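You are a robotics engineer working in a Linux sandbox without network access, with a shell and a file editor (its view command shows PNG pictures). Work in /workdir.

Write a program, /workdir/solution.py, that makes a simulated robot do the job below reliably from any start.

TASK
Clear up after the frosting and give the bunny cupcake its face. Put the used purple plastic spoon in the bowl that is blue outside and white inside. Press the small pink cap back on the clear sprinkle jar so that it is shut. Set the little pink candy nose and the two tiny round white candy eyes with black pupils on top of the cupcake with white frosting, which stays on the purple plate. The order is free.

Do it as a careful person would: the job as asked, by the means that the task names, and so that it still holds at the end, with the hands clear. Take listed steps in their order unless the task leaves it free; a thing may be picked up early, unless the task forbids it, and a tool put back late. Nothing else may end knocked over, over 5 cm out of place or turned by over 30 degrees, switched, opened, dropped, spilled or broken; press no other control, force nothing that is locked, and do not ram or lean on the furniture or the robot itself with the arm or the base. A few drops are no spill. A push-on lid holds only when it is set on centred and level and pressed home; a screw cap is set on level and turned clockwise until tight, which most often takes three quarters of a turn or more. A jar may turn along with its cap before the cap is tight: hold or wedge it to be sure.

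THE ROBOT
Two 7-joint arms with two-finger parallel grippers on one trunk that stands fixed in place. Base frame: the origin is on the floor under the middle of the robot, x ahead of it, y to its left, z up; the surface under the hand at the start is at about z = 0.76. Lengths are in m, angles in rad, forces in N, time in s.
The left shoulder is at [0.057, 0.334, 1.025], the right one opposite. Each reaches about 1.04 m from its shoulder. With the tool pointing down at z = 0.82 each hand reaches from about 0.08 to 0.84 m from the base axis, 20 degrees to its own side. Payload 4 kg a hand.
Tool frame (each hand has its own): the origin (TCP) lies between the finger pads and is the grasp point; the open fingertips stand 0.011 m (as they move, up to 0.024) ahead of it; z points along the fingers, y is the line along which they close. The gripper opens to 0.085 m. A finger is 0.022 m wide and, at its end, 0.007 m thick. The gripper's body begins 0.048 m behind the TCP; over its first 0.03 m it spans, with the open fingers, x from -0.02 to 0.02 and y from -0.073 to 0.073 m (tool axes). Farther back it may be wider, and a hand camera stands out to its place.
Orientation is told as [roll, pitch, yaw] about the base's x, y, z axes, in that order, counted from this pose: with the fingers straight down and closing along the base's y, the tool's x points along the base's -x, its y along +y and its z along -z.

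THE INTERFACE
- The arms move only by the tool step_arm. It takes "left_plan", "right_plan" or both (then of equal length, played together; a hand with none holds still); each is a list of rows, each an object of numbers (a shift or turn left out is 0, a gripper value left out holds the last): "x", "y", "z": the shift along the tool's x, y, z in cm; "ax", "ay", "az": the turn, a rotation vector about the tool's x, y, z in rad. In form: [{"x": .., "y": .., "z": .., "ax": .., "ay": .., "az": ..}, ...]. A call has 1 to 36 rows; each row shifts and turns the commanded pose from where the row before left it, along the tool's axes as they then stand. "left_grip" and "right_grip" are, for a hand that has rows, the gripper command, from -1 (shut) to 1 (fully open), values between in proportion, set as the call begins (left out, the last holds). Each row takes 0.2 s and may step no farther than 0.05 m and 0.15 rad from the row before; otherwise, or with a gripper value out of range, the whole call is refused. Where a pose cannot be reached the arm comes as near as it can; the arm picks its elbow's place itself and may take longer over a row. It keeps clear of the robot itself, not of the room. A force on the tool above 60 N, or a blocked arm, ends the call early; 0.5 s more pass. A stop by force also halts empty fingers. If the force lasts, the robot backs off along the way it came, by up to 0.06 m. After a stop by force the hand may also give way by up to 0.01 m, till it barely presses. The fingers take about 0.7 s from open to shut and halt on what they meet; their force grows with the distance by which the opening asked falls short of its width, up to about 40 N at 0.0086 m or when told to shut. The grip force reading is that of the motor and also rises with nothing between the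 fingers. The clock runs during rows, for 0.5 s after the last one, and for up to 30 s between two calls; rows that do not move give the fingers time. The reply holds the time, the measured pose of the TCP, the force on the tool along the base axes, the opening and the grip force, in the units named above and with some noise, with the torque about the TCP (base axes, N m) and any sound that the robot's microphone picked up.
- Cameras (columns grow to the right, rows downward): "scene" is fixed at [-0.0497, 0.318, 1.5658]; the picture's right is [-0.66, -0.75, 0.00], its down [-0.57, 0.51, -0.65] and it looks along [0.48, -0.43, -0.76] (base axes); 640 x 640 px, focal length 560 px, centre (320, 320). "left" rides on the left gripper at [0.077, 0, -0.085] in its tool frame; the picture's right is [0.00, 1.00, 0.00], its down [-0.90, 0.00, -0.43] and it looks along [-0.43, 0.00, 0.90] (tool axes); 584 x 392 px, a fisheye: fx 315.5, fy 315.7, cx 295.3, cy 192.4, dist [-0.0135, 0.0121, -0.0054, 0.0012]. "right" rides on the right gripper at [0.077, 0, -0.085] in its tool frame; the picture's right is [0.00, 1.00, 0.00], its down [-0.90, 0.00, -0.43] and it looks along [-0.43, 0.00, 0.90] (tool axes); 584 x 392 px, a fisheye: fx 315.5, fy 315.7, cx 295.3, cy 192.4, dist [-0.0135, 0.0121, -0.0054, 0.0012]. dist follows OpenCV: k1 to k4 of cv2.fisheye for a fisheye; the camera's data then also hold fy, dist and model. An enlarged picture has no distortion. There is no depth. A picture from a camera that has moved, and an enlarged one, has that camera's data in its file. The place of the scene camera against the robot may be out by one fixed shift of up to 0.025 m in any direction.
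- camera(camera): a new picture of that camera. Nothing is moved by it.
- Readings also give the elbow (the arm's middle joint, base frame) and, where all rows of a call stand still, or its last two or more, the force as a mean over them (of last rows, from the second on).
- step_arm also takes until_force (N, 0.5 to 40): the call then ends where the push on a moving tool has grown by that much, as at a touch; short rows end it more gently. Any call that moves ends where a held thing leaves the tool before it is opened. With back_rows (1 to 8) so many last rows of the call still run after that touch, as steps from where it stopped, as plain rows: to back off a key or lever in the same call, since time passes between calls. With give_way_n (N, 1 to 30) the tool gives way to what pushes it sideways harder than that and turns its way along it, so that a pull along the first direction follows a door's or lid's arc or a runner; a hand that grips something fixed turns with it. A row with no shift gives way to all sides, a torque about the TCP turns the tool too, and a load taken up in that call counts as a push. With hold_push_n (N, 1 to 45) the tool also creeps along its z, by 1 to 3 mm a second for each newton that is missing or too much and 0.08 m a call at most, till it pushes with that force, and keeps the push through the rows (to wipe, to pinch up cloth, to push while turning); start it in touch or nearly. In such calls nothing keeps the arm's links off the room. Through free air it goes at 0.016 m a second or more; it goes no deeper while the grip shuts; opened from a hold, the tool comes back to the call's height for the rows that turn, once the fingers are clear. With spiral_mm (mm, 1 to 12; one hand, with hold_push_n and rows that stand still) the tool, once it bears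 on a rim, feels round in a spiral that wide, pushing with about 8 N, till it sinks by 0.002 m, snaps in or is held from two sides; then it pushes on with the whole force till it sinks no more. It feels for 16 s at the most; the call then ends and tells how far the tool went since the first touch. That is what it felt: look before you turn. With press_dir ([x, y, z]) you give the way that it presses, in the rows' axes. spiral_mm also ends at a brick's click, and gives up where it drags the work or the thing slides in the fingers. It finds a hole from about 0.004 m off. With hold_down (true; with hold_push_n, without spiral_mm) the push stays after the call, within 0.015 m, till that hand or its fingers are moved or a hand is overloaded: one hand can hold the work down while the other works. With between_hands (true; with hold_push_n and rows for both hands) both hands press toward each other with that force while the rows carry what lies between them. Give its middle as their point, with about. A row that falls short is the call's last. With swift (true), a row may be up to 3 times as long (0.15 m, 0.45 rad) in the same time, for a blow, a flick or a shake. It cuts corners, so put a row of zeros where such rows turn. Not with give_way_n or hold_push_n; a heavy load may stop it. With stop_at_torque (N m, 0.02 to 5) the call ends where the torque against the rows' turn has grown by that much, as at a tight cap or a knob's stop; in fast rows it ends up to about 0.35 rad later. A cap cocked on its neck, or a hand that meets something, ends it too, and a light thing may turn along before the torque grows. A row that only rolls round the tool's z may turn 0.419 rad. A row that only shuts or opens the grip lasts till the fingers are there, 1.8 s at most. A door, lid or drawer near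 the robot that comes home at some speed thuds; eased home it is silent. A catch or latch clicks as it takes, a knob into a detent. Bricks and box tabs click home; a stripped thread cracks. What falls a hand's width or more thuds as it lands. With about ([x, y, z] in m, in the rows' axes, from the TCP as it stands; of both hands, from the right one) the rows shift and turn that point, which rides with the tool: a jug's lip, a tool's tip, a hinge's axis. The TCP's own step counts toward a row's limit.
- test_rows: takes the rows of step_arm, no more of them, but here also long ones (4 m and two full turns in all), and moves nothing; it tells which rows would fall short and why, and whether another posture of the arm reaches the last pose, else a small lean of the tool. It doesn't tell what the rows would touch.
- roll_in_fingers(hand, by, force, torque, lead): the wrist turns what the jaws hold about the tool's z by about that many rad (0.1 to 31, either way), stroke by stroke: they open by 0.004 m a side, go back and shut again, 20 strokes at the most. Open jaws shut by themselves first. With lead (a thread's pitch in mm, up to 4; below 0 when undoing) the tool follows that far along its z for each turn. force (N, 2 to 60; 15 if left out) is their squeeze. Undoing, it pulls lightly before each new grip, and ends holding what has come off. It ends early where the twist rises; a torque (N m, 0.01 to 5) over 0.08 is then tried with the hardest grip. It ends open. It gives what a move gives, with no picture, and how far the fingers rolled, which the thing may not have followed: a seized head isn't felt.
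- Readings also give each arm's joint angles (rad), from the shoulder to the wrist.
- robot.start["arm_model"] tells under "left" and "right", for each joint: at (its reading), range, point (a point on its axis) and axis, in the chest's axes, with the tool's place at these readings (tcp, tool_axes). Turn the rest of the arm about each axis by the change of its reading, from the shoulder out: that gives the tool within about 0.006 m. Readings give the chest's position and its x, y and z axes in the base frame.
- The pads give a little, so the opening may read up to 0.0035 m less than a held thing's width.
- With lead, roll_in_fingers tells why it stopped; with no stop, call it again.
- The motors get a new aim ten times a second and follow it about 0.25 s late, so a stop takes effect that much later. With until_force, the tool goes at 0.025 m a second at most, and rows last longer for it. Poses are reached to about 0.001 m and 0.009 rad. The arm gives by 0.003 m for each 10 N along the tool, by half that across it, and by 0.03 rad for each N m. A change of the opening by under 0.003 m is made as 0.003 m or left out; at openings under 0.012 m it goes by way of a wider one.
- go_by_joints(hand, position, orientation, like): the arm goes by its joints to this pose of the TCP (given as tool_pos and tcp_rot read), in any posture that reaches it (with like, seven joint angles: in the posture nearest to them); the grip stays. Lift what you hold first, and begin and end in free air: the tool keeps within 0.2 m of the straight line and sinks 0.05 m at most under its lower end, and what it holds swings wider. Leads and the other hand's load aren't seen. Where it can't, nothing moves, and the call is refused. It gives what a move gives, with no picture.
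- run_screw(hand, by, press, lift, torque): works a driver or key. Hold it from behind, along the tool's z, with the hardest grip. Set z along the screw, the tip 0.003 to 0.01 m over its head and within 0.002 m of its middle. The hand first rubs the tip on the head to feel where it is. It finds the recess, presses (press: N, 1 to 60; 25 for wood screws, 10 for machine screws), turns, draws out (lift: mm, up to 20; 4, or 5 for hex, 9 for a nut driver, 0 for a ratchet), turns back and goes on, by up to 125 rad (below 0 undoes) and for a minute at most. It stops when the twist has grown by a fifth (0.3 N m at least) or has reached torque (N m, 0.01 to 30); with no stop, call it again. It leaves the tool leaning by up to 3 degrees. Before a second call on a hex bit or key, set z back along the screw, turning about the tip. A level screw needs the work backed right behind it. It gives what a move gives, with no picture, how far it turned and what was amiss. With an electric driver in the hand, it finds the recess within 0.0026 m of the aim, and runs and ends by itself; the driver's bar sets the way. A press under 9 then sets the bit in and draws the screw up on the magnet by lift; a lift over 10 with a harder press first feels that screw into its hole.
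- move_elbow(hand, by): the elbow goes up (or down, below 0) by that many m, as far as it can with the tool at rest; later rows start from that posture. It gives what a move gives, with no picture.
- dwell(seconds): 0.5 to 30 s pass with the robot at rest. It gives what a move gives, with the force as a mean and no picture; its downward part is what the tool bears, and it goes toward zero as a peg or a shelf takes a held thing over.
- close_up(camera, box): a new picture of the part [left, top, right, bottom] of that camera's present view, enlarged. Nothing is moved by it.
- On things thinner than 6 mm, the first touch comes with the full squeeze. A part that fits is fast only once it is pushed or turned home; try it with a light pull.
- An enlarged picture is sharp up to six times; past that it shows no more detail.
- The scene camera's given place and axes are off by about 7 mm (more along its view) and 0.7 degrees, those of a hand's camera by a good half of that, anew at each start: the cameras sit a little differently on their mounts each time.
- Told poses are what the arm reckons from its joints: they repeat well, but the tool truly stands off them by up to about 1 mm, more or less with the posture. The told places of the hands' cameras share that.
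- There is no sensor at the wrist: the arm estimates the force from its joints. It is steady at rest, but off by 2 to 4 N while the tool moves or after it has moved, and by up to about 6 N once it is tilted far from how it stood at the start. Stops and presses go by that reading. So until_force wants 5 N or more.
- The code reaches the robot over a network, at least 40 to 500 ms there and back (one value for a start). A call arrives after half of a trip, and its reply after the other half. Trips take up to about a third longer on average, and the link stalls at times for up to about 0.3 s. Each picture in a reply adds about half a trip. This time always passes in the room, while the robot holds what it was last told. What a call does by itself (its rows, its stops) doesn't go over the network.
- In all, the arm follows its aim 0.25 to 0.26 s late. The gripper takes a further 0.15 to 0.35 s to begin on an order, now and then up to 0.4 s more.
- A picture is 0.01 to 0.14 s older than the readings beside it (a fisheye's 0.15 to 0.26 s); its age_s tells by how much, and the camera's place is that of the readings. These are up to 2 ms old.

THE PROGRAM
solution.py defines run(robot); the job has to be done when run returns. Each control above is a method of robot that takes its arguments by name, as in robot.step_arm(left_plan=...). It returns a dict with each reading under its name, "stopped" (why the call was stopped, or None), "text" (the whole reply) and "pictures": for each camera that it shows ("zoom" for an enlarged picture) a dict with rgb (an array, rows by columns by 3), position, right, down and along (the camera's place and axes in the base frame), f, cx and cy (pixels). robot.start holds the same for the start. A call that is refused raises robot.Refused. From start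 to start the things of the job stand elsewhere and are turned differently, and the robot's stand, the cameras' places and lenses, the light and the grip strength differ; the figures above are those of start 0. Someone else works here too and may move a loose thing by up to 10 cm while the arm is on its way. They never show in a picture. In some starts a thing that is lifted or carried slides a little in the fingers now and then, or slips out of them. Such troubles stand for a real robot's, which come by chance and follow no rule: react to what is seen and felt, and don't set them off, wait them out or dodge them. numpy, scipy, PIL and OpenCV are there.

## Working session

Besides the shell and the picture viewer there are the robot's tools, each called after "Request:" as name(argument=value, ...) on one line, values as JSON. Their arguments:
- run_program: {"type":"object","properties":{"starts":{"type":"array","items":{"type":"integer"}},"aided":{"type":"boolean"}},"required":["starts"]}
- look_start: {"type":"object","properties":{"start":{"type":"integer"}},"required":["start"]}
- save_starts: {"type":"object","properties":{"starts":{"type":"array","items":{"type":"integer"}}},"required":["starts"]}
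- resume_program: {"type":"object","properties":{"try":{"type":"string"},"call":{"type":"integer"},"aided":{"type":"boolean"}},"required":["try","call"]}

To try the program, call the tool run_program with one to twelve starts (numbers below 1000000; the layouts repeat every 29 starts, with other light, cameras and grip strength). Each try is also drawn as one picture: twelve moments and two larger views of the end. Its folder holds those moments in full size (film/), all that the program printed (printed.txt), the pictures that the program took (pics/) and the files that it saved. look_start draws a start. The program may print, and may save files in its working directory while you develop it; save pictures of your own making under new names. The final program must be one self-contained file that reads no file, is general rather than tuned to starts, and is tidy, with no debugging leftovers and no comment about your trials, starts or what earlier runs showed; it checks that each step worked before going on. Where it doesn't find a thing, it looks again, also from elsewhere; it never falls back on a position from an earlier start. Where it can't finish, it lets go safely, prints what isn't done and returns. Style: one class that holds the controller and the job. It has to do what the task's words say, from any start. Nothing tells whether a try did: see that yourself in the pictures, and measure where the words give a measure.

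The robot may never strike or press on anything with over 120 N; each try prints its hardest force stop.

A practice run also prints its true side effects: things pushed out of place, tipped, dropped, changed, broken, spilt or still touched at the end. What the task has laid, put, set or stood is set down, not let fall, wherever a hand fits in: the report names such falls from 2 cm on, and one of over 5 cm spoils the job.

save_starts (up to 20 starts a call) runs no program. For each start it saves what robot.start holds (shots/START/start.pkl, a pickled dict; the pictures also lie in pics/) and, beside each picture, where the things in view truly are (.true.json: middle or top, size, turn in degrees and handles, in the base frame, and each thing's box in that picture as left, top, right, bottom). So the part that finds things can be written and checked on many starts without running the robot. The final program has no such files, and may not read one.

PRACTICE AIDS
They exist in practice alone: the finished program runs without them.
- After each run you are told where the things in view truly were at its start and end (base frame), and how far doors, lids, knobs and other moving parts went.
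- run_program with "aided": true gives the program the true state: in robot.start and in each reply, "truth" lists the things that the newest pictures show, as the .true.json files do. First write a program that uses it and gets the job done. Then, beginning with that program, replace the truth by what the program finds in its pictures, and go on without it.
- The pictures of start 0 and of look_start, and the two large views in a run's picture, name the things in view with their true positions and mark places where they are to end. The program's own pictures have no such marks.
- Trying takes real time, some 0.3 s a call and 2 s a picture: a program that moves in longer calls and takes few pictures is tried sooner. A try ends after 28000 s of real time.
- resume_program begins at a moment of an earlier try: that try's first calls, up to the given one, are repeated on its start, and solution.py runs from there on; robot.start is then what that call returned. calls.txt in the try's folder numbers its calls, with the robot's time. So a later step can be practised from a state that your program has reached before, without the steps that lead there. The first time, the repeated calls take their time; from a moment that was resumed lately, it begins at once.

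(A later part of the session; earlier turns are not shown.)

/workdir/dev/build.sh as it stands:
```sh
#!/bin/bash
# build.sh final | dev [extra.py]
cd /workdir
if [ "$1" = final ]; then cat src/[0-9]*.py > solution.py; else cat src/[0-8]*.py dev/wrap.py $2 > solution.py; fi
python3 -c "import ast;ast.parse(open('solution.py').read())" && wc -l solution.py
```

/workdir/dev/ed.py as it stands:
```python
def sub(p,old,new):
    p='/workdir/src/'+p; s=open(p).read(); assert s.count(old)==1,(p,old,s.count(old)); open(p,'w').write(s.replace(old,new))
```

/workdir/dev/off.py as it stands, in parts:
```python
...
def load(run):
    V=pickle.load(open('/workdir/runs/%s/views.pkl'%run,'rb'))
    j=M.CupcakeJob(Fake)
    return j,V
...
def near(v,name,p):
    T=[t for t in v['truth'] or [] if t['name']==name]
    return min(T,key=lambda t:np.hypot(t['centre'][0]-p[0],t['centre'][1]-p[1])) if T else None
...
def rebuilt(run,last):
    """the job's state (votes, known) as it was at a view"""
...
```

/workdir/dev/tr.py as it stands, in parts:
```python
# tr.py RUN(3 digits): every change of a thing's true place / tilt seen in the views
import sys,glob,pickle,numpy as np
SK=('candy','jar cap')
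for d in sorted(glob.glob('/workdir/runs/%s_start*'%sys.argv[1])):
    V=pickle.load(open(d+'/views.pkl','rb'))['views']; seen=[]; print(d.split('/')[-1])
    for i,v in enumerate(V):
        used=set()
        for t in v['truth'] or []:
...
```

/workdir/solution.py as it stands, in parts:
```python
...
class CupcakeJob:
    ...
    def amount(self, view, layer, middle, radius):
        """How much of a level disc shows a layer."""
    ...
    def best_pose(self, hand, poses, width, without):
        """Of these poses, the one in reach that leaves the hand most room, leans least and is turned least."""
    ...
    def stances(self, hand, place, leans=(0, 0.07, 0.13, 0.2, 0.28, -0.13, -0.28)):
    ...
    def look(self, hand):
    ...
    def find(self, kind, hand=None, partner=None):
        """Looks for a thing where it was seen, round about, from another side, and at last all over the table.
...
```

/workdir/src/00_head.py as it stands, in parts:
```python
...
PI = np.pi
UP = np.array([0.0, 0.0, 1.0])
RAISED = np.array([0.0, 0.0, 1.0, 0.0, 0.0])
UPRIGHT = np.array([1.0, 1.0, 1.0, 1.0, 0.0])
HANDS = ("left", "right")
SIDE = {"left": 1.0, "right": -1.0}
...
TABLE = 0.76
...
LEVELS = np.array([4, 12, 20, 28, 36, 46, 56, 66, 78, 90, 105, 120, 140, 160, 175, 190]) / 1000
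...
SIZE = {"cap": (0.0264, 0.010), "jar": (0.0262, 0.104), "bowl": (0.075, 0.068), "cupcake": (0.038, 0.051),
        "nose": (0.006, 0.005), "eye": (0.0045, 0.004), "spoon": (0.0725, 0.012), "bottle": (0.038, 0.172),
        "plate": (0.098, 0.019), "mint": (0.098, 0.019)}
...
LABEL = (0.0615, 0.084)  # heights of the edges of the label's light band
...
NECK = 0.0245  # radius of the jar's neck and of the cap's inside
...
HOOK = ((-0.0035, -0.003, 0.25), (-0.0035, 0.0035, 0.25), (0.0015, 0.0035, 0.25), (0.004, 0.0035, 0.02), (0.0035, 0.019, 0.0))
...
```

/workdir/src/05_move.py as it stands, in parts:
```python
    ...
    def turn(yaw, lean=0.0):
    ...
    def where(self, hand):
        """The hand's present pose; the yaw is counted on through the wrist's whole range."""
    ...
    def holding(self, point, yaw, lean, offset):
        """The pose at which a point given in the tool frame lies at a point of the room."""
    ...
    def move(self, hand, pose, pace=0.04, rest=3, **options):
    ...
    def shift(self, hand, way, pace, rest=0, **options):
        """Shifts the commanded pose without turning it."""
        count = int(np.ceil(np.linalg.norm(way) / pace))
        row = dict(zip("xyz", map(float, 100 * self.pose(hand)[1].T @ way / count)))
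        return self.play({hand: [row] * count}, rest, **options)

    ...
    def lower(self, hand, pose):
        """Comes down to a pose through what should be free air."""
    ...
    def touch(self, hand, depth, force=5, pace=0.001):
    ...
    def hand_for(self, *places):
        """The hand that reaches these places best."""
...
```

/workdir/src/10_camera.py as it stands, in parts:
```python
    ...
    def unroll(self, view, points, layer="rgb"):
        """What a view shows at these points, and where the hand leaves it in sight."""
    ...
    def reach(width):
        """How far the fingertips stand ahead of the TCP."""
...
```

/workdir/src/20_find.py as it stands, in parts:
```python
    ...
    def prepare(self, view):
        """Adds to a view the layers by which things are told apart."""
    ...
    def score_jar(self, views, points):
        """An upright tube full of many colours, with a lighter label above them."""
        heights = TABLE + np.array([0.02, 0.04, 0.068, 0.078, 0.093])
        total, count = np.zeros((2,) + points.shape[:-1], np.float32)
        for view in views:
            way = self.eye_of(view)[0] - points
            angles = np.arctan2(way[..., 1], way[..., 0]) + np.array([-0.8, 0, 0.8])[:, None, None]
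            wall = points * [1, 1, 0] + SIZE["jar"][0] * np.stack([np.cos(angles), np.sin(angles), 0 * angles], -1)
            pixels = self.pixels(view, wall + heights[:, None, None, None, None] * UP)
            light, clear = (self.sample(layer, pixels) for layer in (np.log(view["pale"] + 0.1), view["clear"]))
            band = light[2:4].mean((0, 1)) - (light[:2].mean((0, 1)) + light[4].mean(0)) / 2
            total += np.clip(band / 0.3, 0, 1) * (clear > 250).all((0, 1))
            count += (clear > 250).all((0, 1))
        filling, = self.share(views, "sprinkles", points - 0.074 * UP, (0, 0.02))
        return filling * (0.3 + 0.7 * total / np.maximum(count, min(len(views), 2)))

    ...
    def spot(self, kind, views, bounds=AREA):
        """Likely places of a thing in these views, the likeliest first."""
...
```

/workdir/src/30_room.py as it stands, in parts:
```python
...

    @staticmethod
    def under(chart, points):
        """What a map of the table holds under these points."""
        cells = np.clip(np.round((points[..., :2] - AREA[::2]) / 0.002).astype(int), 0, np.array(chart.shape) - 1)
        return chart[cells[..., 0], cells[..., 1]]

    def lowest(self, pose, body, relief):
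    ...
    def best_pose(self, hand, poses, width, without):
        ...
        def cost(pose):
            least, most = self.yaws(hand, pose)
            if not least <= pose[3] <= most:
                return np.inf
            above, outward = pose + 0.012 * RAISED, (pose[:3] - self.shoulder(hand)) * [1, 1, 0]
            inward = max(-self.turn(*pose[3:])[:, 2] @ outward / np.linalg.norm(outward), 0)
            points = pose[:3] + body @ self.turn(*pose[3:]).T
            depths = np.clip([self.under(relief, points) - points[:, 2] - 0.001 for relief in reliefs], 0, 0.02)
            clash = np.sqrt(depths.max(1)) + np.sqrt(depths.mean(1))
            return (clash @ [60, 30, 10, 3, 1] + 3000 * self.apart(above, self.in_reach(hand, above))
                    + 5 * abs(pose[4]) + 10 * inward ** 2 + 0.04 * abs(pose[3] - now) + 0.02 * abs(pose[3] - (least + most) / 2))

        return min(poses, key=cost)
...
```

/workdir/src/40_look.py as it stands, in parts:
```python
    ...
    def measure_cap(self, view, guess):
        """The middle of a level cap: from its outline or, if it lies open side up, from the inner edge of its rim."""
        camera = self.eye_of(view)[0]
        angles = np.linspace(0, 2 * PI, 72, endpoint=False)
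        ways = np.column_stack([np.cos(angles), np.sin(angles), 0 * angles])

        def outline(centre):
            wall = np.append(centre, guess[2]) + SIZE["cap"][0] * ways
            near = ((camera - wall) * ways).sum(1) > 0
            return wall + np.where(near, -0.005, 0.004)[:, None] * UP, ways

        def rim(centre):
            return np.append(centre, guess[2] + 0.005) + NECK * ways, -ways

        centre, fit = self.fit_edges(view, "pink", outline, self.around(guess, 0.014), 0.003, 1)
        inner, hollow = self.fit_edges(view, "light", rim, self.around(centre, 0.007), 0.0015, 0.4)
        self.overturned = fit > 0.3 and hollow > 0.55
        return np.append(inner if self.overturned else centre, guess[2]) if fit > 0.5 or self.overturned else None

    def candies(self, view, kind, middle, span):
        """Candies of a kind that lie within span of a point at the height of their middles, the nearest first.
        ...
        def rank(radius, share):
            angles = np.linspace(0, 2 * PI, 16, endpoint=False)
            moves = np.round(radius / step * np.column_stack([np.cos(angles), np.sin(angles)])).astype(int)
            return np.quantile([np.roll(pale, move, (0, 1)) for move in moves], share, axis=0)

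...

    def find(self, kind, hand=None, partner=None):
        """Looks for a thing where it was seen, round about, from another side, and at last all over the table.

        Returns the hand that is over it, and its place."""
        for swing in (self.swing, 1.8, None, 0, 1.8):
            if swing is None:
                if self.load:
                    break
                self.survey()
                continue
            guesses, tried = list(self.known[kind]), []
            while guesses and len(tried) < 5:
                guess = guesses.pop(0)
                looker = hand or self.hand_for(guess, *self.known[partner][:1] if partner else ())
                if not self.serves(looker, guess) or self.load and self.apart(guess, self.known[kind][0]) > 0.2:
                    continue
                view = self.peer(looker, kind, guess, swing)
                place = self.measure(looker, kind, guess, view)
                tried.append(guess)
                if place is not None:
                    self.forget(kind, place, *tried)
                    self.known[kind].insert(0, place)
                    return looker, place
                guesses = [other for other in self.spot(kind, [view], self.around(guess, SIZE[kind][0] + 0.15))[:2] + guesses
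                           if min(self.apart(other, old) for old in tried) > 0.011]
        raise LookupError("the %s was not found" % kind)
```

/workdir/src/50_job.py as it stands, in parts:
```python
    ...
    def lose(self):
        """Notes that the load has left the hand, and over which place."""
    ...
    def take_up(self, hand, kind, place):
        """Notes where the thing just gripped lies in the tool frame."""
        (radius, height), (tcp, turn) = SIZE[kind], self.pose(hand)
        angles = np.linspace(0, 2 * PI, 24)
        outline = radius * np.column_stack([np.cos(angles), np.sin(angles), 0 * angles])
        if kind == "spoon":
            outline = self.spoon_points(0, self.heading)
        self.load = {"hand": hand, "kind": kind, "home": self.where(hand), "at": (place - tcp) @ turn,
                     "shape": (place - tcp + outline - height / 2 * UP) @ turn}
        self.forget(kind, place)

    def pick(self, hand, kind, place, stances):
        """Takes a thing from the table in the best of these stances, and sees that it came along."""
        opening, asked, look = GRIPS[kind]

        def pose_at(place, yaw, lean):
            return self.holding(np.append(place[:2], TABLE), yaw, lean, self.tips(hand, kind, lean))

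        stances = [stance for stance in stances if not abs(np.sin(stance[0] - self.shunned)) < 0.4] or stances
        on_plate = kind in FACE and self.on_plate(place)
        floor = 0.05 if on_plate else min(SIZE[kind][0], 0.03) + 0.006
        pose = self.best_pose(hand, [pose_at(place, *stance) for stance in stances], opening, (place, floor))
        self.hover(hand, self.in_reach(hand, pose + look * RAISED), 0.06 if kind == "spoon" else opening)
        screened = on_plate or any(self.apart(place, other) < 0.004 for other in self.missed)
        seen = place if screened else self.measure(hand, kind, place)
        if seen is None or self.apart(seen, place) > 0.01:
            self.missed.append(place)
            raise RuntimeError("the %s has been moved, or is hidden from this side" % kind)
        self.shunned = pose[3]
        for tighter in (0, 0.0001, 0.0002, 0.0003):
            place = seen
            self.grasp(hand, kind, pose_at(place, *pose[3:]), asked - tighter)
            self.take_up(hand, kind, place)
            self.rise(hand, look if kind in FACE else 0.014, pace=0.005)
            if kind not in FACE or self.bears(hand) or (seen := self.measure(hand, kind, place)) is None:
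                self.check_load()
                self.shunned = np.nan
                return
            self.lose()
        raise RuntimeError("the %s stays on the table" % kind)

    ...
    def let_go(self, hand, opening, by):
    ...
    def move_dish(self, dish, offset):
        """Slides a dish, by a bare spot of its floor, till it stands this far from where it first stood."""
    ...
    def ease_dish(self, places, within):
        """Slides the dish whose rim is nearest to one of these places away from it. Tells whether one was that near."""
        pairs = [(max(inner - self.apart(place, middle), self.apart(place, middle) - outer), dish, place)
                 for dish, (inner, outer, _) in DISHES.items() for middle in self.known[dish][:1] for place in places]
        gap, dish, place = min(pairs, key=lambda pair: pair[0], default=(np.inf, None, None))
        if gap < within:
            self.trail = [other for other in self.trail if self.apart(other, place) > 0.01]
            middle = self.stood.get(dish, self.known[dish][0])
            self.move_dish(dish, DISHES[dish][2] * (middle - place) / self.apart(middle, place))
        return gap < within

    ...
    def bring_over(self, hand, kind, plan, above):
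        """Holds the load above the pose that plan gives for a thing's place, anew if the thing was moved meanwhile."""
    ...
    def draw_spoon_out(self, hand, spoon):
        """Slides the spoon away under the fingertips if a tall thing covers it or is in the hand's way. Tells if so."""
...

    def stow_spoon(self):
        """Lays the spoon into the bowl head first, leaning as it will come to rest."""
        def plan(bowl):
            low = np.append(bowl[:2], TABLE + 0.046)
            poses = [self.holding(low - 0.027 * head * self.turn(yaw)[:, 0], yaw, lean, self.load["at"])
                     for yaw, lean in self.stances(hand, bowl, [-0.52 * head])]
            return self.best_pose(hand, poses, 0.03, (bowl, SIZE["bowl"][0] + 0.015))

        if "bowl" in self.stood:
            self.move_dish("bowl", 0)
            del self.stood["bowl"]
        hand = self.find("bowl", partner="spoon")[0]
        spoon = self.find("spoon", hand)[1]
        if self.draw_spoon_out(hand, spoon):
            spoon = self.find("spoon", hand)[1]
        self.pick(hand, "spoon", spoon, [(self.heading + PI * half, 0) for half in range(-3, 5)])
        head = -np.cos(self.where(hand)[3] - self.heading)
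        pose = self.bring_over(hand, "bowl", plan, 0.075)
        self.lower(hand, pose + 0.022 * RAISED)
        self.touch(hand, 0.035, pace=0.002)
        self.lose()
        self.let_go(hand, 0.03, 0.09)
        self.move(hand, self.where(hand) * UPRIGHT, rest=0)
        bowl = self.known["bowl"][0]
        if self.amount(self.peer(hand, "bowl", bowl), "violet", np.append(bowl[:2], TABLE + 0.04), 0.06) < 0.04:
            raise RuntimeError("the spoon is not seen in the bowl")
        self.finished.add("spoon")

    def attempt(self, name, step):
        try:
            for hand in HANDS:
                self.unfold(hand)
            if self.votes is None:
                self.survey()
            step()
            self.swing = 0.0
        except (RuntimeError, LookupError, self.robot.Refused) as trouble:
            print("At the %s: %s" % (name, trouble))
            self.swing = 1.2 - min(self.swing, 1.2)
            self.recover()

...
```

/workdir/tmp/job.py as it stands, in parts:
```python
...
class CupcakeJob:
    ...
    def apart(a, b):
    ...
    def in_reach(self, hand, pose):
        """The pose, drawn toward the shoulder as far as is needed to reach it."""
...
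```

Request:
run_program(starts=[31,35,47,41], aided=true)

```text
start 31: the program ran to its end; ended at 451 s after 226 calls; force stops 0; side effects: none; picture: runs/037_start31/film.png
truly, at the start (base frame, m): plastic spoon middle [0.396, -0.376, 0.766], turned -75.0 degrees; cereal bowl middle [0.56, -0.25, 0.794], turned 90.0 degrees; sprinkle jar middle [0.394, 0.26, 0.812], turned -150.0 degrees; candy nose middle [0.374, -0.217, 0.762], turned 90.0 degrees; frosted cupcake middle [0.397, -0.081, 0.789]; candy eye middle [0.582, -0.129, 0.762], turned -9.0 degrees; golden syrup bottle flip lid middle [0.62, 0.4, 0.931], turned to -0.0 degrees (shut 0.0, open 150.0); jar cap middle [0.43, 0.14, 0.765], turned 90.0 degrees; sugar bunny ear middle [0.437, -0.139, 0.765], turned 114.0 degrees; liquorice whisker middle [0.373, -0.143, 0.764], turned 150.0 degrees; sugar bunny ear middle [0.449, -0.112, 0.765], turned 98.0 degrees; liquorice whisker middle [0.361, -0.118, 0.764], turned 120.0 degrees; plastic plate middle [0.395, -0.1, 0.77], turned 93.0 degrees; turntable platter middle [0.665, -0.53, 0.823], turned to 0.0 degrees (shut 0.0, open 360.0); golden syrup bottle middle [0.62, 0.4, 0.843], turned 110.0 degrees; plastic spoon middle [0.455, 0.375, 0.766], turned -174.0 degrees
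truly, at the end (base frame, m): plastic spoon middle [0.555, -0.223, 0.808], turned -80.0 degrees; cereal bowl middle [0.56, -0.25, 0.794], turned 90.0 degrees; sprinkle jar middle [0.394, 0.26, 0.812], turned -150.0 degrees; candy nose middle [0.419, -0.085, 0.811], turned 97.0 degrees; frosted cupcake middle [0.397, -0.085, 0.789]; candy eye middle [0.402, -0.069, 0.812], turned 53.0 degrees; candy eye middle [0.401, -0.101, 0.813], turned 71.0 degrees; plain cupcake in a blue case middle [0.39, 0.555, 0.801]; golden syrup bottle flip lid middle [0.62, 0.4, 0.931], turned to -0.0 degrees (shut 0.0, open 150.0); plastic spoon middle [0.455, 0.375, 0.766], turned -174.0 degrees; cooling rack middle [0.5, 0.59, 0.769], turned -180.0 degrees; golden syrup bottle middle [0.62, 0.4, 0.843], turned 110.0 degrees; plain cupcake in a yellow case middle [0.609, 0.551, 0.802]; turntable platter middle [0.665, -0.53, 0.823], turned to 0.0 degrees (shut 0.0, open 360.0); cake turntable middle [0.665, -0.53, 0.786], turned 90.0 degrees; liquorice whisker middle [0.372, -0.146, 0.764], turned 149.0 degrees
truly, parts that move: golden syrup bottle flip lid turns from 0 (shut) to 150 (open) degrees: -0 at the start, -0 to -0 on the way, -0 at the end; turntable platter turns from 0 (shut) to 360 (open) degrees: 0 at the start, 0 to 0 on the way, 0 at the end
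stage plate 0.083 candy 0

start 35: the program ran to its end; ended at 392 s after 203 calls; force stops 0; side effects: none; picture: runs/037_start35/film.png
truly, at the start (base frame, m): plastic spoon middle [0.381, -0.454, 0.766], turned -122.0 degrees; cereal bowl middle [0.515, -0.276, 0.794], turned 90.0 degrees; sprinkle jar middle [0.615, 0.217, 0.812], turned -84.0 degrees; candy nose middle [0.488, -0.096, 0.762], turned -45.0 degrees; frosted cupcake middle [0.352, -0.107, 0.789]; candy eye middle [0.507, -0.147, 0.762], turned 93.0 degrees; candy eye middle [0.531, 0.031, 0.762], turned 10.0 degrees; jar cap middle [0.43, 0.19, 0.765], turned 90.0 degrees; sugar bunny ear middle [0.392, -0.165, 0.765], turned 114.0 degrees; sugar bunny ear middle [0.404, -0.138, 0.765], turned 98.0 degrees; liquorice whisker middle [0.328, -0.169, 0.764], turned 150.0 degrees; plastic plate middle [0.35, -0.126, 0.77], turned 93.0 degrees; liquorice whisker middle [0.316, -0.144, 0.764], turned 120.0 degrees; plastic spoon middle [0.41, 0.349, 0.766], turned -174.0 degrees; liquorice whisker middle [0.295, -0.12, 0.764], turned 90.0 degrees; golden syrup bottle flip lid middle [0.62, 0.45, 0.931], turned to -0.0 degrees (shut 0.0, open 150.0)
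truly, at the end (base frame, m): plastic spoon middle [0.53, -0.215, 0.806], turned -124.0 degrees; cereal bowl middle [0.516, -0.239, 0.794], turned 91.0 degrees; sprinkle jar middle [0.615, 0.217, 0.812], turned -84.0 degrees; candy nose middle [0.374, -0.107, 0.811], turned -43.0 degrees; frosted cupcake middle [0.352, -0.107, 0.789]; candy eye middle [0.358, -0.123, 0.813], turned -150.0 degrees; candy eye middle [0.358, -0.092, 0.812], turned -31.0 degrees; plastic spoon middle [0.41, 0.349, 0.766], turned -174.0 degrees; golden syrup bottle middle [0.62, 0.45, 0.843], turned 110.0 degrees; cooling rack middle [0.5, 0.64, 0.769], turned 180.0 degrees; turntable platter middle [0.665, -0.48, 0.823], turned to 0.0 degrees (shut 0.0, open 360.0); jar cap middle [0.43, 0.19, 0.765], turned 90.0 degrees; cake turntable middle [0.665, -0.48, 0.786], turned 90.0 degrees; liquorice whisker middle [0.328, -0.169, 0.764], turned 150.0 degrees; sugar bunny ear middle [0.392, -0.165, 0.765], turned 114.0 degrees; liquorice whisker middle [0.316, -0.144, 0.764], turned 120.0 degrees
truly, parts that move: golden syrup bottle flip lid turns from 0 (shut) to 150 (open) degrees: -0 at the start, -0 to -0 on the way, -0 at the end; turntable platter turns from 0 (shut) to 360 (open) degrees: 0 at the start, 0 to 0 on the way, 0 at the end
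stage bowl 0.09 candy 1

start 47: the program ran to its end; ended at 337 s after 179 calls; force stops 0; side effects: none; picture: runs/037_start47/film.png
truly, at the start (base frame, m): plastic spoon middle [0.419, -0.435, 0.766], turned -56.0 degrees; cereal bowl middle [0.565, -0.248, 0.794], turned -172.0 degrees; sprinkle jar middle [0.648, 0.114, 0.812], turned -117.0 degrees; candy nose middle [0.651, -0.041, 0.762], turned 64.0 degrees; frosted cupcake middle [0.424, -0.031, 0.789]; jar cap middle [0.43, 0.19, 0.765], turned 90.0 degrees; golden syrup bottle flip lid middle [0.62, 0.45, 0.931], turned to -0.0 degrees (shut 0.0, open 150.0); sugar bunny ear middle [0.464, -0.089, 0.765], turned 114.0 degrees; sugar bunny ear middle [0.476, -0.062, 0.765], turned 98.0 degrees; liquorice whisker middle [0.4, -0.093, 0.764], turned 150.0 degrees; plastic plate middle [0.422, -0.05, 0.77], turned 93.0 degrees; liquorice whisker middle [0.388, -0.068, 0.764], turned 120.0 degrees; golden syrup bottle middle [0.62, 0.45, 0.843], turned 110.0 degrees; liquorice whisker middle [0.367, -0.044, 0.764], turned 90.0 degrees; plastic spoon middle [0.482, 0.425, 0.766], turned -174.0 degrees; turntable platter middle [0.665, -0.48, 0.823], turned to 0.0 degrees (shut 0.0, open 360.0)
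truly, at the end (base frame, m): plastic spoon middle [0.571, -0.223, 0.808], turned -105.0 degrees; cereal bowl middle [0.565, -0.248, 0.794], turned -172.0 degrees; sprinkle jar middle [0.648, 0.114, 0.812], turned -117.0 degrees; candy nose middle [0.433, -0.028, 0.811], turned 62.0 degrees; frosted cupcake middle [0.411, -0.03, 0.789]; candy eye middle [0.417, -0.047, 0.813], turned -149.0 degrees; candy eye middle [0.415, -0.014, 0.812], turned -156.0 degrees; plain cupcake in a blue case middle [0.39, 0.604, 0.801]; golden syrup bottle flip lid middle [0.62, 0.45, 0.931], turned to -0.0 degrees (shut 0.0, open 150.0); plastic spoon middle [0.482, 0.425, 0.766], turned -174.0 degrees; golden syrup bottle middle [0.62, 0.45, 0.843], turned 110.0 degrees; cooling rack middle [0.5, 0.64, 0.769], turned 180.0 degrees; plain cupcake in a pink case middle [0.5, 0.68, 0.801]; plain cupcake in a yellow case middle [0.61, 0.601, 0.802]; turntable platter middle [0.665, -0.48, 0.823], turned to 0.0 degrees (shut 0.0, open 360.0); cake turntable middle [0.665, -0.48, 0.786], turned 90.0 degrees
truly, parts that move: golden syrup bottle flip lid turns from 0 (shut) to 150 (open) degrees: -0 at the start, -0 to -0 on the way, -0 at the end; turntable platter turns from 0 (shut) to 360 (open) degrees: 0 at the start, 0 to 0 on the way, 0 at the end
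stage plate 0.1 candy 1

start 41: the program ran to its end; ended at 584 s after 245 calls; force stops 0; side effects: egg bowl was pushed out of place; picture: runs/037_start41/film.png
truly, at the start (base frame, m): plastic spoon middle [0.437, -0.433, 0.766], turned -29.0 degrees; cereal bowl middle [0.381, -0.28, 0.794], turned -179.0 degrees; sprinkle jar middle [0.766, 0.168, 0.812], turned -121.0 degrees; candy nose middle [0.562, -0.085, 0.762], turned 59.0 degrees; frosted cupcake middle [0.352, -0.075, 0.789]; candy eye middle [0.483, 0.031, 0.762], turned 174.0 degrees; sugar bunny ear middle [0.392, -0.133, 0.765], turned 114.0 degrees; sugar bunny ear middle [0.404, -0.106, 0.765], turned 98.0 degrees; liquorice whisker middle [0.328, -0.137, 0.764], turned 150.0 degrees; plastic plate middle [0.35, -0.094, 0.77], turned 93.0 degrees; turntable platter middle [0.665, -0.48, 0.823], turned to 0.0 degrees (shut 0.0, open 360.0); liquorice whisker middle [0.316, -0.112, 0.764], turned 120.0 degrees; jar cap middle [0.43, 0.19, 0.765], turned 90.0 degrees; plastic plate middle [0.695, -0.234, 0.77], turned 86.0 degrees; sugar bunny ear middle [0.698, -0.272, 0.765], turned -100.0 degrees; liquorice whisker middle [0.295, -0.088, 0.764], turned 90.0 degrees
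truly, at the end (base frame, m): plastic spoon middle [0.429, -0.203, 0.808], turned -71.0 degrees; cereal bowl middle [0.437, -0.228, 0.794], turned -178.0 degrees; sprinkle jar middle [0.766, 0.168, 0.812], turned -121.0 degrees; candy nose middle [0.376, -0.075, 0.81], turned 67.0 degrees; frosted cupcake middle [0.352, -0.075, 0.789]; candy eye middle [0.357, -0.09, 0.812], turned 145.0 degrees; candy eye middle [0.358, -0.06, 0.812], turned 138.0 degrees; plastic spoon middle [0.41, 0.381, 0.766], turned -174.0 degrees; golden syrup bottle middle [0.62, 0.45, 0.843], turned 110.0 degrees; cooling rack middle [0.5, 0.64, 0.769], turned -180.0 degrees; turntable platter middle [0.665, -0.48, 0.823], turned to 0.0 degrees (shut 0.0, open 360.0); cake turntable middle [0.665, -0.48, 0.786], turned 90.0 degrees; jar cap middle [0.43, 0.19, 0.765], turned 90.0 degrees; liquorice whisker middle [0.328, -0.137, 0.764], turned 150.0 degrees; sugar bunny ear middle [0.392, -0.133, 0.765], turned 114.0 degrees
truly, parts that move: turntable platter turns from 0 (shut) to 360 (open) degrees: 0 at the start, 0 to 0 on the way, 0 at the end; golden syrup bottle flip lid turns from 0 (shut) to 150 (open) degrees: -0 at the start, -0 to -0 on the way, -0 at the end
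stage bowl 0.05 candy 2
```

```bash
cd /workdir/dev; python3 tr.py 037; for s in 31 35 47 41; do echo == $s; grep "STAGED\|> move_dish\|> slide\|!!" ../runs/037_start$s/log.txt | cut -c1-150; done
```

```text
037_start31
   v14 #32 move_dish/survey: frosted cupcake 27 mm tilt None
   v14 #32 move_dish/survey: plastic plate 35 mm tilt 0
   v66 #118 add_candy/move_dish/survey: frosted cupcake 23 mm tilt None
   v66 #118 add_candy/move_dish/survey: plastic plate 31 mm tilt 0
   v106 #225 stow_spoon/peer: plastic spoon 75 mm tilt 30
037_start35
   v14 #32 move_dish/survey: cereal bowl 38 mm tilt 0
   v41 #88 add_candy/move_dish/survey: cereal bowl 54 mm tilt 0
   v72 #162 stow_spoon/move_dish/survey: cereal bowl 53 mm tilt 0
   v89 #202 stow_spoon/peer: plastic spoon 76 mm tilt 33
037_start41
   v14 #32 move_dish/survey: cereal bowl 76 mm tilt 0
   v73 #148 add_candy/move_dish/survey: cereal bowl 55 mm tilt 0
   v96 #204 stow_spoon/move_dish/survey: cereal bowl 56 mm tilt 0
   v113 #244 stow_spoon/peer: plastic spoon 74 mm tilt 31
037_start47
   v14 #32 move_dish/survey: frosted cupcake 14 mm tilt None
   v14 #32 move_dish/survey: plastic plate 20 mm tilt 0
   v41 #89 add_candy/move_dish/survey: frosted cupcake 27 mm tilt None
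   v41 #89 add_candy/move_dish/survey: plastic plate 35 mm tilt 0
   v74 #178 stow_spoon/peer: plastic spoon 74 mm tilt 30
== 31
> move_dish plate [-0.0066 -0.0367 -0.0000]
  > slide right [0.4058 -0.1412 0.7640] [-0.0066 -0.0367 0.0000]
STAGED
    !! LookupError the nose was not found
  > move_dish plate [0.0069 0.0374 0.0057]
    > slide right [0.3987 -0.1752 0.7640] [0.0069 0.0374 0.0000]
== 35
> move_dish bowl [-0.0023 0.0388 -0.0000]
  > slide right [0.5147 -0.2753 0.7640] [-0.0023 0.0388 0.0000]
STAGED
  > move_dish bowl [0.0045 -0.0578 0.0420]
    > slide right [0.5134 -0.2374 0.7640] [0.0045 -0.0578 0.0000]
  > move_dish bowl 0
    > slide right [0.5187 -0.2925 0.7640] [-0.0053 0.0551 -0.0000]
== 47
> move_dish plate [0.0230 -0.0004 -0.0000]
  > slide right [0.4312 -0.0918 0.7640] [0.0230 -0.0004 0.0000]
STAGED
  > move_dish plate [-0.0380 0.0009 0.0052]
    > slide right [0.4537 -0.0999 0.7640] [-0.0380 0.0009 0.0000]
== 41
> move_dish bowl [0.0603 0.0517 -0.0000]
  > slide right [0.3802 -0.2799 0.7640] [0.0603 0.0517 0.0000]
STAGED
    !! LookupError the eye was not found
  > move_dish bowl [-0.0442 -0.0376 0.0726]
    > slide right [0.4374 -0.2292 0.7640] [-0.0442 -0.0376 0.0000]
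  > move_dish bowl 0
    > slide right [0.3947 -0.2668 0.7640] [0.0427 0.0375 0.0000]
```

```bash
cd /workdir/dev; python3 - <<'E'
from ed import sub
sub('05_move.py' if 'count = int(np.ceil(np.linalg.norm(way) / pace))' in open('/workdir/src/05_move.py').read() else '00_head.py','count = int(np.ceil(np.linalg.norm(way) / pace))','count = max(int(np.ceil(np.linalg.norm(way) / pace)), 1)')
p='/workdir/src/50_job.py'; s=open(p).read()
a=s.index('    def stow_spoon('); b=s.index('    def attempt(')
print(s[a:b])
s=s[:a]+'''    def lay_spoon(self, hand):
        """Lays the spoon into the bowl head first, leaning as it will come to rest."""
        def plan(bowl):
            low = np.append(bowl[:2], TABLE + 0.046)
            poses = [self.holding(low - 0.027 * head * self.turn(yaw)[:, 0], yaw, lean, self.load["at"])
                     for yaw, lean in self.stances(hand, bowl, [-0.52 * head])]
            return self.best_pose(hand, poses, 0.03, (bowl, SIZE["bowl"][0] + 0.015))

        spoon = self.find("spoon", hand)[1]
        if self.draw_spoon_out(hand, spoon):
            spoon = self.find("spoon", hand)[1]
        self.pick(hand, "spoon", spoon, [(self.heading + PI * half, 0) for half in range(-3, 5)])
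        head = -np.cos(self.where(hand)[3] - self.heading)
        pose = self.bring_over(hand, "bowl", plan, 0.075)
        self.lower(hand, pose + 0.022 * RAISED)
        self.touch(hand, 0.035, pace=0.002)
        self.lose()
        self.let_go(hand, 0.03, 0.09)
        self.move(hand, self.where(hand) * UPRIGHT, rest=0)

    def spoon_in_bowl(self):
        hand, bowl = self.find("bowl", partner="spoon")
        return self.amount(self.look(hand), "violet", np.append(bowl[:2], TABLE + 0.04), 0.06) > 0.04

    def stow_spoon(self):
        if "bowl" in self.stood:
            self.move_dish("bowl", 0)
            del self.stood["bowl"]
        if not self.spoon_in_bowl():
            self.lay_spoon(self.hand_for(*self.known["bowl"][:1], *self.known["spoon"][:1]))
            if not self.spoon_in_bowl():
                raise RuntimeError("the spoon is not seen in the bowl")
        self.finished.add("spoon")

'''+s[b:]
open(p,'w').write(s)
E
./build.sh final; awk 'length>120{print FILENAME":"FNR": "length": "$0}' ../src/*.py; python3 -m pyflakes ../solution.py 2>&1 | head
```

```text
    def stow_spoon(self):
        """Lays the spoon into the bowl head first, leaning as it will come to rest."""
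        def plan(bowl):
            low = np.append(bowl[:2], TABLE + 0.046)
            poses = [self.holding(low - 0.027 * head * self.turn(yaw)[:, 0], yaw, lean, self.load["at"])
                     for yaw, lean in self.stances(hand, bowl, [-0.52 * head])]
            return self.best_pose(hand, poses, 0.03, (bowl, SIZE["bowl"][0] + 0.015))

        if "bowl" in self.stood:
            self.move_dish("bowl", 0)
            del self.stood["bowl"]
        hand = self.find("bowl", partner="spoon")[0]
        spoon = self.find("spoon", hand)[1]
        if self.draw_spoon_out(hand, spoon):
            spoon = self.find("spoon", hand)[1]
        self.pick(hand, "spoon", spoon, [(self.heading + PI * half, 0) for half in range(-3, 5)])
        head = -np.cos(self.where(hand)[3] - self.heading)
        pose = self.bring_over(hand, "bowl", plan, 0.075)
        self.lower(hand, pose + 0.022 * RAISED)
        self.touch(hand, 0.035, pace=0.002)
        self.lose()
        self.let_go(hand, 0.03, 0.09)
        self.move(hand, self.where(hand) * UPRIGHT, rest=0)
        bowl = self.known["bowl"][0]
        if self.amount(self.peer(hand, "bowl", bowl), "violet", np.append(bowl[:2], TABLE + 0.04), 0.06) < 0.04:
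            raise RuntimeError("the spoon is not seen in the bowl")
        self.finished.add("spoon")


1409 solution.py
../src/00_head.py:40: 126: HOOK = ((-0.0035, -0.003, 0.25), (-0.0035, 0.0035, 0.25), (0.0015, 0.0035, 0.25), (0.004, 0.0035, 0.02), (0.0035, 0.019, 0.0))
../src/10_camera.py:111: 128:             sides = [[0.011, side * (view["width"] / 2 + 0.004), z] for side in (-1, 1) for z in np.linspace(-0.018, 0.004, 12)]
../src/20_find.py:160: 121:             fit = minimize(misfit, simplex[0], method="Nelder-Mead", options={"initial_simplex": simplex, "xatol": 2e-4})
../src/30_room.py:15: 121:         """Height maps of what stands on the table, widened by each margin; without is a (place, radius) to leave out."""
../src/30_room.py:21: 126:         coarse = np.maximum(tops[LEVELS[1:] < 0.05].max(0), ndimage.grey_opening(tops.max(0), 6))  # glints seem tall and thin
../src/30_room.py:78: 129:                     + 5 * abs(pose[4]) + 10 * inward ** 2 + 0.04 * abs(pose[3] - now) + 0.02 * abs(pose[3] - (least + most) / 2))
../src/30_room.py:86: 121:         """The point between the open fingers that is to meet a thing, in the tool frame, level with their lowest corner.
../src/40_look.py:36: 122:                     light, dark = (np.interp(shifts + side * (view["width"] / 2 + edge + sign * inward * off), y[0], grey)
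../src/40_look.py:79: 124:             arc = np.column_stack([centre + SIZE["jar"][0] * np.column_stack([np.cos(angles), np.sin(angles)]), 0 * angles])
../src/40_look.py:112: 124:         salmon, white, green, plate = (self.unroll(view, points, name)[0] for name in ("salmon", "white", "green", "plate"))
../src/40_look.py:222: 125:                 guesses = [other for other in self.spot(kind, [view], self.around(guess, SIZE[kind][0] + 0.15))[:2] + guesses
../src/50_job.py:15: 125:         self.known[kind] = [other for other in self.known[kind] if all(self.apart(other, place) > 0.011 for place in places)]
../src/50_job.py:135: 122:         bare = 0.001 * ndimage.distance_transform_edt(np.linalg.norm(rgb - usual, axis=-1) < 0.35 * np.linalg.norm(usual))
../src/50_job.py:218: 128:         start, behind, hooked, level, down = (self.holding(jar + (past - NECK) * way - depth * UP, yaw, lean + sign * tilt, lip)
../src/50_job.py:229: 126:         """Sets the cap on the neck. It is a close fit, so where it stays on the rim it is turned a little and tried again."""
../src/50_job.py:244: 136:             self.move(hand, self.holding(self.known["jar"][0] + 0.022 * UP, self.where(hand)[3], above[4], self.load["at"]), pace=0.005)
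../src/50_job.py:281: 123:         facing = {hand: Rotation.from_euler("xy", SIDE[hand] * np.array([-PI / 2, -PI / 4])).as_matrix() for hand in HANDS}
../src/50_job.py:322: 135:         self.face["eye"] += [cake + way for way in self.blanks if all(self.apart(cake + way, eye) > 0.008 for eye in self.face["eye"])]
../src/50_job.py:345: 135:             poses = [self.holding(start, np.arctan2(way[1], way[0]) + PI * half, 0, [0, 0, self.reach(0.02)]) for half in range(-2, 4)]
../src/50_job.py:365: 121:         """Finds a candy. Where it is hidden or out of the fingers' reach under a dish's rim, the dish is eased aside."""
../src/50_job.py:379: 130:             return self.best_pose(hand, [self.holding(slot, *stance, self.load["at"]) for stance in stances], 0.016, (cake, 0.04))
python3.13: No module named pyflakes
```

```bash
cd /workdir/dev; python3 - <<'E'
from ed import sub
sub('00_head.py','''HOOK = ((-0.0035, -0.003, 0.25), (-0.0035, 0.0035, 0.25), (0.0015, 0.0035, 0.25), (0.004, 0.0035, 0.02), (0.0035, 0.019, 0.0))''',
'''HOOK = ((-0.0035, -0.003, 0.25), (-0.0035, 0.0035, 0.25), (0.0015, 0.0035, 0.25), (0.004, 0.0035, 0.02),
        (0.0035, 0.019, 0.0))''')
sub('10_camera.py','''            sides = [[0.011, side * (view["width"] / 2 + 0.004), z] for side in (-1, 1) for z in np.linspace(-0.018, 0.004, 12)]
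''','''            half = view["width"] / 2 + 0.004
            sides = [[0.011, y, z] for y in (-half, half) for z in np.linspace(-0.018, 0.004, 12)]
''')
sub('20_find.py','''            fit = minimize(misfit, simplex[0], method="Nelder-Mead", options={"initial_simplex": simplex, "xatol": 2e-4})
''','''            fit = minimize(misfit, simplex[0], method="Nelder-Mead", options={"initial_simplex": simplex})
''')
sub('30_room.py','''"""Height maps of what stands on the table, widened by each margin; without is a (place, radius) to leave out."""''',
'''"""Height maps of what stands on the table, widened by each margin, without a given (place, radius)."""''')
sub('30_room.py','''        coarse = np.maximum(tops[LEVELS[1:] < 0.05].max(0), ndimage.grey_opening(tops.max(0), 6))  # glints seem tall and thin
''','''        broad = ndimage.grey_opening(tops.max(0), 6)  # glints seem tall and thin
        coarse = np.maximum(tops[LEVELS[1:] < 0.05].max(0), broad)
''')
sub('30_room.py','''            return (clash @ [60, 30, 10, 3, 1] + 3000 * self.apart(above, self.in_reach(hand, above))
                    + 5 * abs(pose[4]) + 10 * inward ** 2 + 0.04 * abs(pose[3] - now) + 0.02 * abs(pose[3] - (least + most) / 2))
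''','''            turning = 0.04 * abs(pose[3] - now) + 0.02 * abs(pose[3] - (least + most) / 2)
            return (clash @ [60, 30, 10, 3, 1] + 3000 * self.apart(above, self.in_reach(hand, above))
                    + 5 * abs(pose[4]) + 10 * inward ** 2 + turning)
''')
sub('30_room.py','''"""The point between the open fingers that is to meet a thing, in the tool frame, level with their lowest corner.''',
'''"""The point of the tool frame that is to meet a thing: between the fingers, level with their lowest corner.''')
sub('40_look.py','''                    light, dark = (np.interp(shifts + side * (view["width"] / 2 + edge + sign * inward * off), y[0], grey)
                                   for sign in (1, -1))
''','''                    line = shifts + side * (view["width"] / 2 + edge)
                    light, dark = (np.interp(line + sign * side * inward * off, y[0], grey) for sign in (1, -1))
''')
sub('40_look.py','''            arc = np.column_stack([centre + SIZE["jar"][0] * np.column_stack([np.cos(angles), np.sin(angles)]), 0 * angles])
            return (np.vstack([arc + (TABLE + z) * UP for z in LABEL]), np.repeat([-UP, UP], len(arc), 0))
''','''            arc = np.append(centre, TABLE) + SIZE["jar"][0] * self.spokes(angles)
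            return np.vstack([arc + z * UP for z in LABEL]), np.repeat([-UP, UP], len(arc), 0)
''')
sub('40_look.py','''        angles = np.linspace(0, 2 * PI, 72, endpoint=False)
        ways = np.column_stack([np.cos(angles), np.sin(angles), 0 * angles])
''','''        ways = self.spokes(np.linspace(0, 2 * PI, 72, endpoint=False))
''')
sub('40_look.py','''            angles = np.linspace(0, 2 * PI, 16, endpoint=False)
            moves = np.round(radius / step * np.column_stack([np.cos(angles), np.sin(angles)])).astype(int)
''','''            moves = np.round(radius / step * self.spokes(np.arange(16) * PI / 8)[:, :2]).astype(int)
''')
sub('20_find.py','''            wall = points * [1, 1, 0] + SIZE["jar"][0] * np.stack([np.cos(angles), np.sin(angles), 0 * angles], -1)
''','''            wall = points * [1, 1, 0] + SIZE["jar"][0] * self.spokes(angles)
''')
sub('50_job.py','''        angles = np.linspace(0, 2 * PI, 24)
        outline = radius * np.column_stack([np.cos(angles), np.sin(angles), 0 * angles])
''','''        outline = radius * self.spokes(np.linspace(0, 2 * PI, 24))
''')
sub('10_camera.py','''    @staticmethod
    def around(''','''    @staticmethod
    def spokes(angles):
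        return np.stack([np.cos(angles), np.sin(angles), 0 * angles], -1)

    @staticmethod
    def around(''')
sub('40_look.py','''        salmon, white, green, plate = (self.unroll(view, points, name)[0] for name in ("salmon", "white", "green", "plate"))
''','''        salmon, white, green, plate = (self.unroll(view, points, layer)[0]
                                       for layer in ("salmon", "white", "green", "plate"))
''')
sub('40_look.py','''                guesses = [other for other in self.spot(kind, [view], self.around(guess, SIZE[kind][0] + 0.15))[:2] + guesses
                           if min(self.apart(other, old) for old in tried) > 0.011]
''','''                guesses = self.spot(kind, [view], self.around(guess, SIZE[kind][0] + 0.15))[:2] + guesses
                guesses = self.besides(guesses, tried)
''')
sub('40_look.py','''    def find(self, kind''','''    def besides(self, places, others, gap=0.011):
        """The places that are near none of the others."""
        return [place for place in places if all(self.apart(place, other) > gap for other in others)]

    def find(self, kind''')
sub('50_job.py','''        self.known[kind] = [other for other in self.known[kind] if all(self.apart(other, place) > 0.011 for place in places)]
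''','''        self.known[kind] = self.besides(self.known[kind], places)
''')
sub('50_job.py','''self.trail = [other for other in self.trail if self.apart(other, place) > 0.01]''','''self.trail = self.besides(self.trail, [place])''')
sub('50_job.py','''        screened = on_plate or any(self.apart(place, other) < 0.004 for other in self.missed)
''','''        screened = on_plate or not self.besides([place], self.missed, 0.004)
''')
sub('50_job.py','''        bare = 0.001 * ndimage.distance_transform_edt(np.linalg.norm(rgb - usual, axis=-1) < 0.35 * np.linalg.norm(usual))
''','''        plain = np.linalg.norm(rgb - usual, axis=-1) < 0.35 * np.linalg.norm(usual)
        bare = 0.001 * ndimage.distance_transform_edt(plain)
''')
sub('50_job.py','''        start, behind, hooked, level, down = (self.holding(jar + (past - NECK) * way - depth * UP, yaw, lean + sign * tilt, lip)
                                              for past, depth, tilt in HOOK)
''','''        start, behind, hooked, level, down = (
            self.holding(jar + (past - NECK) * way - depth * UP, yaw, lean + sign * tilt, lip)
            for past, depth, tilt in HOOK)
''')
sub('50_job.py','''"""Sets the cap on the neck. It is a close fit, so where it stays on the rim it is turned a little and tried again."""''',
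'''"""Sets the cap on the neck. It is a close fit: where it stays on the rim, it is turned and tried again."""''')
sub('50_job.py','''            self.move(hand, self.holding(self.known["jar"][0] + 0.022 * UP, self.where(hand)[3], above[4], self.load["at"]), pace=0.005)
''','''            mouth = self.known["jar"][0] + 0.022 * UP
            self.move(hand, self.holding(mouth, self.where(hand)[3], above[4], self.load["at"]), pace=0.005)
''')
sub('50_job.py','''        facing = {hand: Rotation.from_euler("xy", SIDE[hand] * np.array([-PI / 2, -PI / 4])).as_matrix() for hand in HANDS}
''','''        facing = {hand: Rotation.from_euler("xy", -SIDE[hand] * PI / np.array([2, 4])).as_matrix() for hand in HANDS}
''')
sub('50_job.py','''        self.face["eye"] += [cake + way for way in self.blanks if all(self.apart(cake + way, eye) > 0.008 for eye in self.face["eye"])]
''','''        self.face["eye"] += self.besides([cake + way for way in self.blanks], self.face["eye"], 0.008)
''')
sub('50_job.py','''            poses = [self.holding(start, np.arctan2(way[1], way[0]) + PI * half, 0, [0, 0, self.reach(0.02)]) for half in range(-2, 4)]
''','''            poses = [self.holding(start, np.arctan2(way[1], way[0]) + PI * half, 0, [0, 0, self.reach(0.02)])
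                     for half in range(-2, 4)]
''')
sub('50_job.py','''"""Finds a candy. Where it is hidden or out of the fingers' reach under a dish's rim, the dish is eased aside."""''',
'''"""Finds a candy. Where a dish's rim hides it or keeps the fingers from it, the dish is eased aside."""''')
sub('50_job.py','''            return self.best_pose(hand, [self.holding(slot, *stance, self.load["at"]) for stance in stances], 0.016, (cake, 0.04))
''','''            poses = [self.holding(slot, *stance, self.load["at"]) for stance in stances]
            return self.best_pose(hand, poses, 0.016, (cake, 0.04))
''')
E
awk 'length>120{print FILENAME":"FNR": "length": "$0}' ../src/*.py; ./build.sh dev; python3 - <<'E'
from off import *
j,V=rebuilt('037_start35',12)
print(j.known)
for v in V[10:30]:
    if 'dist' not in v:
        v=j.prepare(dict(v))
        if 'measure' in v['tag']:
            n=near(v,'candy nose',v['position']); print(v['tag'],j.candies(v,'nose',np.array(n['centre']),0.012),n['centre'])
E
```

```text
1491 solution.py
{'cap': [], 'jar': [array([0.616     , 0.21732924, 0.864     ]), array([ 0.35892241, -0.50913746,  0.864     ])], 'bowl': [array([ 0.51463192, -0.27553747,  0.82799999])], 'cupcake': [array([ 0.35465596, -0.10830218,  0.80199995])], 'nose': [], 'eye': [], 'spoon': [], 'bottle': [array([0.62363785, 0.44847711, 0.92199998])], 'plate': [], 'mint': []}
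```

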